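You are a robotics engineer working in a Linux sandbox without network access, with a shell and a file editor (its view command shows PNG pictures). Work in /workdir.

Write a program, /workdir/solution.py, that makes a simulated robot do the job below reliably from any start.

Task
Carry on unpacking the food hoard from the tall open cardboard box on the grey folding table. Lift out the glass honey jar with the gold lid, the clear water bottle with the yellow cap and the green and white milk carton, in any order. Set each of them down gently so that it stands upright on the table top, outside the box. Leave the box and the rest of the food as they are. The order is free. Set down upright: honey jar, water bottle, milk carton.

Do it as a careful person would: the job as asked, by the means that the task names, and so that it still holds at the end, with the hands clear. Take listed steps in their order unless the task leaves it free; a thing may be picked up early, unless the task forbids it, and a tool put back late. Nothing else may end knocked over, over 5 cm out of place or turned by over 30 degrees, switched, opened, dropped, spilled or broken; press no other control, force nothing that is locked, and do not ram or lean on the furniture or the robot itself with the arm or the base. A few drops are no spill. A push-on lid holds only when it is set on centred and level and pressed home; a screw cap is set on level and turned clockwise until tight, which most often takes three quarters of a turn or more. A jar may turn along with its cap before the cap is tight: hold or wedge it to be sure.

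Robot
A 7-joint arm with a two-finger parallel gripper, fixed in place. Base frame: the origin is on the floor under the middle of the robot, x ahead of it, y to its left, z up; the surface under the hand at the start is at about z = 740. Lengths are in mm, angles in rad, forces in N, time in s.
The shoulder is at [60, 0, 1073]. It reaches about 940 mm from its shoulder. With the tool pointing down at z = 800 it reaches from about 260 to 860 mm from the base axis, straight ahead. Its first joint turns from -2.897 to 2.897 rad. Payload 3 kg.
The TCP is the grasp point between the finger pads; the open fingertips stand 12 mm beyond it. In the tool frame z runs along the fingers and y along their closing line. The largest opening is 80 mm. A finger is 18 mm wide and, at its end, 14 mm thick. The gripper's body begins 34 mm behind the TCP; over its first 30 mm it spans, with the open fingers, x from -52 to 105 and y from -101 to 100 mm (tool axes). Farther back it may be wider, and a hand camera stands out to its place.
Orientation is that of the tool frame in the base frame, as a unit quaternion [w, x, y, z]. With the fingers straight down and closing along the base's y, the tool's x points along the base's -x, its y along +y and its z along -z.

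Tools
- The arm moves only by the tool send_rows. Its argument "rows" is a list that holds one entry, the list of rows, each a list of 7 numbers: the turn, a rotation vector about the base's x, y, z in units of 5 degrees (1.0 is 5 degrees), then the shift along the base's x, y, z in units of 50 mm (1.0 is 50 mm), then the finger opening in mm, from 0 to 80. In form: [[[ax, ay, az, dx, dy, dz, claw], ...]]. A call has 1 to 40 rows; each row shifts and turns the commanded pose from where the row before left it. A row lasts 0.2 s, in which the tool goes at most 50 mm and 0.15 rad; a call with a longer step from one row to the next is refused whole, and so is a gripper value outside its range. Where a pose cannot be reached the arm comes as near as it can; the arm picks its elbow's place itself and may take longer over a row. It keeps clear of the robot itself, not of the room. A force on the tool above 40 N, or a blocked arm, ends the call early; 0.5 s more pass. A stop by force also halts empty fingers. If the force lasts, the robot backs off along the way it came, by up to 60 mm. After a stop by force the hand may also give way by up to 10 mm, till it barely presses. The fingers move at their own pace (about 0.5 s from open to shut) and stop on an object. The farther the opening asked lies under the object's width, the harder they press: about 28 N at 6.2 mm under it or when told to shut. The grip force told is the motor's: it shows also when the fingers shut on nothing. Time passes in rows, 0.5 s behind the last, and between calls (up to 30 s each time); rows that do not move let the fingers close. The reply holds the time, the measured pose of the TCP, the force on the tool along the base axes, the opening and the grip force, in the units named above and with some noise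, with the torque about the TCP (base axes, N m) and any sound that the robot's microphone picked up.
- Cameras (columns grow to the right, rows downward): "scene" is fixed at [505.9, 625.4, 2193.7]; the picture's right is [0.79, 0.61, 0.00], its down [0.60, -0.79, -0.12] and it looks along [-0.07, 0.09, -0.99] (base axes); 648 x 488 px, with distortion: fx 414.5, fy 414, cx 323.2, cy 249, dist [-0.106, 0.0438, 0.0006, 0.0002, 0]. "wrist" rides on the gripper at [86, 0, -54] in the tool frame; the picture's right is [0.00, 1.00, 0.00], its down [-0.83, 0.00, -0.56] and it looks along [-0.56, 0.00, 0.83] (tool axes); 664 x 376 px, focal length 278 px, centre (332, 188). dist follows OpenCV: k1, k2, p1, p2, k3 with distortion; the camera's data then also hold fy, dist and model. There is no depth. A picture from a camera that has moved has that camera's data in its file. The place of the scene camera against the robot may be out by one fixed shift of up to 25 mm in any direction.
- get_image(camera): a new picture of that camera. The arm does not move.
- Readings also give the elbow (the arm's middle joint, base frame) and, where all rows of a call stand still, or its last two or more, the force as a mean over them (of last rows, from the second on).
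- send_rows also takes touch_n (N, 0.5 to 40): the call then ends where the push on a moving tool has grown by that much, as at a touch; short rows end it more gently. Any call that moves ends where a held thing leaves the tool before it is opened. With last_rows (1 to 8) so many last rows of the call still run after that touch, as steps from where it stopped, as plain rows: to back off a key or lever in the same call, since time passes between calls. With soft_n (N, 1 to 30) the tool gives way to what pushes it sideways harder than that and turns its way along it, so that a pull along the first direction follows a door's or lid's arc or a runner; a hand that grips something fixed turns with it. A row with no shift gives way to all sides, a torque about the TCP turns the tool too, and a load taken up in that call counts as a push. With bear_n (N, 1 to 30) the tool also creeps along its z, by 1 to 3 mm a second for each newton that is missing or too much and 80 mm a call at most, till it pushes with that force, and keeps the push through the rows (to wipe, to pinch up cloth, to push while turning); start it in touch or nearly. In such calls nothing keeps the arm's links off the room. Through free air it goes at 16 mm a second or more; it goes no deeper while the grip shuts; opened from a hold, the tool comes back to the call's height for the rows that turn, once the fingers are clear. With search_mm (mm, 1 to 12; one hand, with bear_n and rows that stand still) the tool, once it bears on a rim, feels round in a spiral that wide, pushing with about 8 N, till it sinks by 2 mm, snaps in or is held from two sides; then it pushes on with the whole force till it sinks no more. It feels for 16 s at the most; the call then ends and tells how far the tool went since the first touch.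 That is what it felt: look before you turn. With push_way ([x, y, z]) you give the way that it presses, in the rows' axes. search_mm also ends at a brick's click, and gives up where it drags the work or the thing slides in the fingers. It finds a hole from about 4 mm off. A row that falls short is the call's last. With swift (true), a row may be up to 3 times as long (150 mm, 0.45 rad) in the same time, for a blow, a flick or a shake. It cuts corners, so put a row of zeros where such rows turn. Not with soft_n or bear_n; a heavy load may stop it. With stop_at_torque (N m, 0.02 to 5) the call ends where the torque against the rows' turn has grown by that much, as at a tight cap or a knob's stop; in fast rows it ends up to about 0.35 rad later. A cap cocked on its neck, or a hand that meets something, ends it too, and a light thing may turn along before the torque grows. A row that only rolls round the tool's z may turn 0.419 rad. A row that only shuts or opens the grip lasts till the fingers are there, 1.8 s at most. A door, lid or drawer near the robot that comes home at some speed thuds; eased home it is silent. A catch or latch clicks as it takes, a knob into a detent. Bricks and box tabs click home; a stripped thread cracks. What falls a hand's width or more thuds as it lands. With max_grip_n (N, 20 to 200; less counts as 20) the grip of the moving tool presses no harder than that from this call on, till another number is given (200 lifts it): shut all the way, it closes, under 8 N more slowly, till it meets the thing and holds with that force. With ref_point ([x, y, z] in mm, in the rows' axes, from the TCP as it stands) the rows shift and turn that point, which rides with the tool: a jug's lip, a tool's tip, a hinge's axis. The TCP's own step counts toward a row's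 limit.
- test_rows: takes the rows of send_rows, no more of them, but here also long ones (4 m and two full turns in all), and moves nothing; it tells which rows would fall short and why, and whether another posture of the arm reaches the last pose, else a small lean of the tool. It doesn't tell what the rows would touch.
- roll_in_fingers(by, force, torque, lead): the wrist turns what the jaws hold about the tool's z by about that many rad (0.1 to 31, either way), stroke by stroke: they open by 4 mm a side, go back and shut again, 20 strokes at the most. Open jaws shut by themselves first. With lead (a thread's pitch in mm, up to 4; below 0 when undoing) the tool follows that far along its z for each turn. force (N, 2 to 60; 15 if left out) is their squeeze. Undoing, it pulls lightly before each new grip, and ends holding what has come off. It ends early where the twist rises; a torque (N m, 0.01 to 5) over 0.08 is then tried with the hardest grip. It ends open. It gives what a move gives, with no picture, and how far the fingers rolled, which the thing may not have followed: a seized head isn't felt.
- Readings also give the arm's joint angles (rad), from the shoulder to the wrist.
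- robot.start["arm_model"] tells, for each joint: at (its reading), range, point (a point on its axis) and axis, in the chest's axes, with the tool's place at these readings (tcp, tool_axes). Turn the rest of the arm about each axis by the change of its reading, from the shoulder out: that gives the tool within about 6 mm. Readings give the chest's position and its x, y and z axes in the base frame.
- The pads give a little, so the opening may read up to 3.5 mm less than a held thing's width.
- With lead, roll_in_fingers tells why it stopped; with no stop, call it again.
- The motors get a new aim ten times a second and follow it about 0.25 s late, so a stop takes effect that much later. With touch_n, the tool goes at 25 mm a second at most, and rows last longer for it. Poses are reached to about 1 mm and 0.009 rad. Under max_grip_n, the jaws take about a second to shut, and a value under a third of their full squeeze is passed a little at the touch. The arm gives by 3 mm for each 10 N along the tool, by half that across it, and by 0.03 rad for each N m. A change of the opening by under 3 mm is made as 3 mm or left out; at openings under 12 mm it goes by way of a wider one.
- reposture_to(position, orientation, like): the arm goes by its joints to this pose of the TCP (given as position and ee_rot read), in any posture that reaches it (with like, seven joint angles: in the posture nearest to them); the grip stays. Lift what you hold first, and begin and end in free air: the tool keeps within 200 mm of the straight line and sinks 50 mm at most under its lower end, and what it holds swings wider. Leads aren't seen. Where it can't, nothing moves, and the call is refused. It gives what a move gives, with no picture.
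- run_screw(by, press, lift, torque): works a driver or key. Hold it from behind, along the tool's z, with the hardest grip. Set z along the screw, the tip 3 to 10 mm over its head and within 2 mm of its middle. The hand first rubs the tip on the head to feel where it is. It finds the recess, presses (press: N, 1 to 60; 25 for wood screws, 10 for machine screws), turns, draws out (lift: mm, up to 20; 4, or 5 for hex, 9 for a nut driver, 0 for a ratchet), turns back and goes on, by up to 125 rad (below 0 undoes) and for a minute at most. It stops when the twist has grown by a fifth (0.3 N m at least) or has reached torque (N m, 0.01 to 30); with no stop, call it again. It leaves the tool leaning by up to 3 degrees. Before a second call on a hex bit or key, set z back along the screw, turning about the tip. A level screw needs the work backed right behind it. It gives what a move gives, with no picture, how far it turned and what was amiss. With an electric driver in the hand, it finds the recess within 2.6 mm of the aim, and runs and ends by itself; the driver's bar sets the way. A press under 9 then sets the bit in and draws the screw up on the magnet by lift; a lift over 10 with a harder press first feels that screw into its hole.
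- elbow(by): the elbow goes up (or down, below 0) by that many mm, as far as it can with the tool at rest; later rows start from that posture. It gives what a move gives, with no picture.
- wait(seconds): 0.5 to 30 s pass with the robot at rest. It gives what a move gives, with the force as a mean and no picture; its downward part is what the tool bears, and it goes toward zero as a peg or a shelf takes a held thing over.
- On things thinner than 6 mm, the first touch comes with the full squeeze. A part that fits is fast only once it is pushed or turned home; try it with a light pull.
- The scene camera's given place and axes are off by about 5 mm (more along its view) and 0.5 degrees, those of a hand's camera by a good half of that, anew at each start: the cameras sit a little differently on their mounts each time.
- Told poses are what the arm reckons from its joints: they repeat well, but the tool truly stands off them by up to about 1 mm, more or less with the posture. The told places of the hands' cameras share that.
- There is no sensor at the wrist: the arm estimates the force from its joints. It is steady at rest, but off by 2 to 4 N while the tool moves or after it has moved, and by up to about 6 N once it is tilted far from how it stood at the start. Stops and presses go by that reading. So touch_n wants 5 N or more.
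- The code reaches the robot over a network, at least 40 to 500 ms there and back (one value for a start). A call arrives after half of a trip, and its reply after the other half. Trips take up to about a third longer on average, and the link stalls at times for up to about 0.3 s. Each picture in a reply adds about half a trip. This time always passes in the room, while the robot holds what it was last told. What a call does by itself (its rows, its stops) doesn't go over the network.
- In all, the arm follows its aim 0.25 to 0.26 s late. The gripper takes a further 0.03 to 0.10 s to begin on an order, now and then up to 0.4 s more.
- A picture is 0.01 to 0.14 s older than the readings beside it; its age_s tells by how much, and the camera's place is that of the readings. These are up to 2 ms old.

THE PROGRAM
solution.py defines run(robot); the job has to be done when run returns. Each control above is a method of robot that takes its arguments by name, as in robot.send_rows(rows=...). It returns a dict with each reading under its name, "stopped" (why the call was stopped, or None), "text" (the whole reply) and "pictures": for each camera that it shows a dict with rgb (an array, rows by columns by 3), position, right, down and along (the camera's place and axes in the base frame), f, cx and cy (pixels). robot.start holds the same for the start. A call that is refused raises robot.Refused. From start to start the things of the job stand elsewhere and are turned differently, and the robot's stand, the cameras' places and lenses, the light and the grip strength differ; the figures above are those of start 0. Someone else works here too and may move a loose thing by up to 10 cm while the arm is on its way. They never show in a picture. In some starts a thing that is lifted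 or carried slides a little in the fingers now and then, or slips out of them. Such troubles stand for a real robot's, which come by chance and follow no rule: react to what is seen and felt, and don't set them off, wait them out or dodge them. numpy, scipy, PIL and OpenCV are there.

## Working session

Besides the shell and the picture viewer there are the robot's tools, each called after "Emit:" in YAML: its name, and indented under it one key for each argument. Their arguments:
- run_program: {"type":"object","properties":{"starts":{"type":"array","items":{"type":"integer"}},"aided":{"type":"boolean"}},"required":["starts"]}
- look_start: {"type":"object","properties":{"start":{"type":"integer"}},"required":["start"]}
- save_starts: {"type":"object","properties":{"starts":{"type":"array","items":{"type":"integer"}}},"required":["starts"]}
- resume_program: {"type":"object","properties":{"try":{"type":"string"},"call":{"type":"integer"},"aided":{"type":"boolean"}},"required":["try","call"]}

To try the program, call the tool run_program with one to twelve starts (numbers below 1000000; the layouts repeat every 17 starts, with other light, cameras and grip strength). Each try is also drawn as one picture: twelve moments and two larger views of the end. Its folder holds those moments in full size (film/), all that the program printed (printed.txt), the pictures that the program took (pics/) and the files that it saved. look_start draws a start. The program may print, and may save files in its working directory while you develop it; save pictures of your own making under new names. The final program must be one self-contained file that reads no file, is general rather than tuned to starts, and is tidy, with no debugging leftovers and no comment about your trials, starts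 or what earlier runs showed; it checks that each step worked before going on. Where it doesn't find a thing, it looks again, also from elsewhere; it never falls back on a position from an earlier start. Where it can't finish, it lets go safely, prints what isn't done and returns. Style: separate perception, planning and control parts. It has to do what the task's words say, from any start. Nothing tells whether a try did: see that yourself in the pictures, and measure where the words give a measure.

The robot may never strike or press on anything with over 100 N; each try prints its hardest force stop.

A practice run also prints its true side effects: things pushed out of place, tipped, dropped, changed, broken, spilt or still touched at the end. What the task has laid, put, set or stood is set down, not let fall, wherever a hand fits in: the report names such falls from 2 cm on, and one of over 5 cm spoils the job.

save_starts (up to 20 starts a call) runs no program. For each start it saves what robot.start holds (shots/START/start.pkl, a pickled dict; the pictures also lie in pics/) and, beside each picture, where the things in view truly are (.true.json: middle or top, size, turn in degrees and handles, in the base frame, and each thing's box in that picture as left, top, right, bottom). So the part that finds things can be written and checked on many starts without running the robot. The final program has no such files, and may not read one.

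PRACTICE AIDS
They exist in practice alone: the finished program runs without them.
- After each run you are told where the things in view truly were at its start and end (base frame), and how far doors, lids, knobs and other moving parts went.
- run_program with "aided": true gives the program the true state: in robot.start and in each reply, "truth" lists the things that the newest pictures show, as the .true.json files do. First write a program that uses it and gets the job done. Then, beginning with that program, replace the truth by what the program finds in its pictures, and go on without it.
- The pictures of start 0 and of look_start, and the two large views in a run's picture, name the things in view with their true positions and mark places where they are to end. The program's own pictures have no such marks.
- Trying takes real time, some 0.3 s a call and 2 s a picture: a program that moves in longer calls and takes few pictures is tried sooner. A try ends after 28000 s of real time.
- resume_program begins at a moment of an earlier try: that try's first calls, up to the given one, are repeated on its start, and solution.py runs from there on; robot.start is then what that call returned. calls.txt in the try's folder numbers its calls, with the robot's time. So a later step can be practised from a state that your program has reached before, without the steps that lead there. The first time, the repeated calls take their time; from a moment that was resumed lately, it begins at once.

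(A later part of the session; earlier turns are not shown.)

```bash
cd /workdir; for s in $(ls runs | grep -E '^04[12]_' | sed 's/.*_start//'); do n=$(ls runs | grep -c -E "_start$s\$"); echo -n "$s:$n(l$((s%17))) "; done; echo; cmp solution.py runs/042_start3061/solution.py && echo same; grep -n "^import\|^from" solution.py; tail -12 solution.py
```

```text
408:1(l0) 409:1(l1) 410:1(l2) 411:1(l3) 412:1(l4) 413:1(l5) 414:1(l6) 415:1(l7) 416:1(l8) 417:1(l9) 418:1(l10) 419:1(l11) 1021:1(l1) 1022:1(l2) 1023:1(l3) 1026:1(l6) 1035:1(l15) 2055:1(l15) 3061:1(l1) 420:1(l12) 421:1(l13) 422:1(l14) 423:1(l15) 424:1(l16) 
same
5:import copy
6:import itertools
7:from collections import Counter
8:from dataclasses import dataclass, replace
10:import cv2
11:import numpy as np
12:from scipy import ndimage
13:from scipy.spatial.transform import Rotation
        else:
            print("Done: the honey jar, the water bottle and the milk carton stand on the table.")


def run(robot):
    unpacker = Unpacker(robot)
    for step in (unpacker.unpack, unpacker.free_hand):
        try:
            step()
        except robot.Refused as refusal:
            print(f"The robot refused a move: {refusal}")
    unpacker.report()
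```

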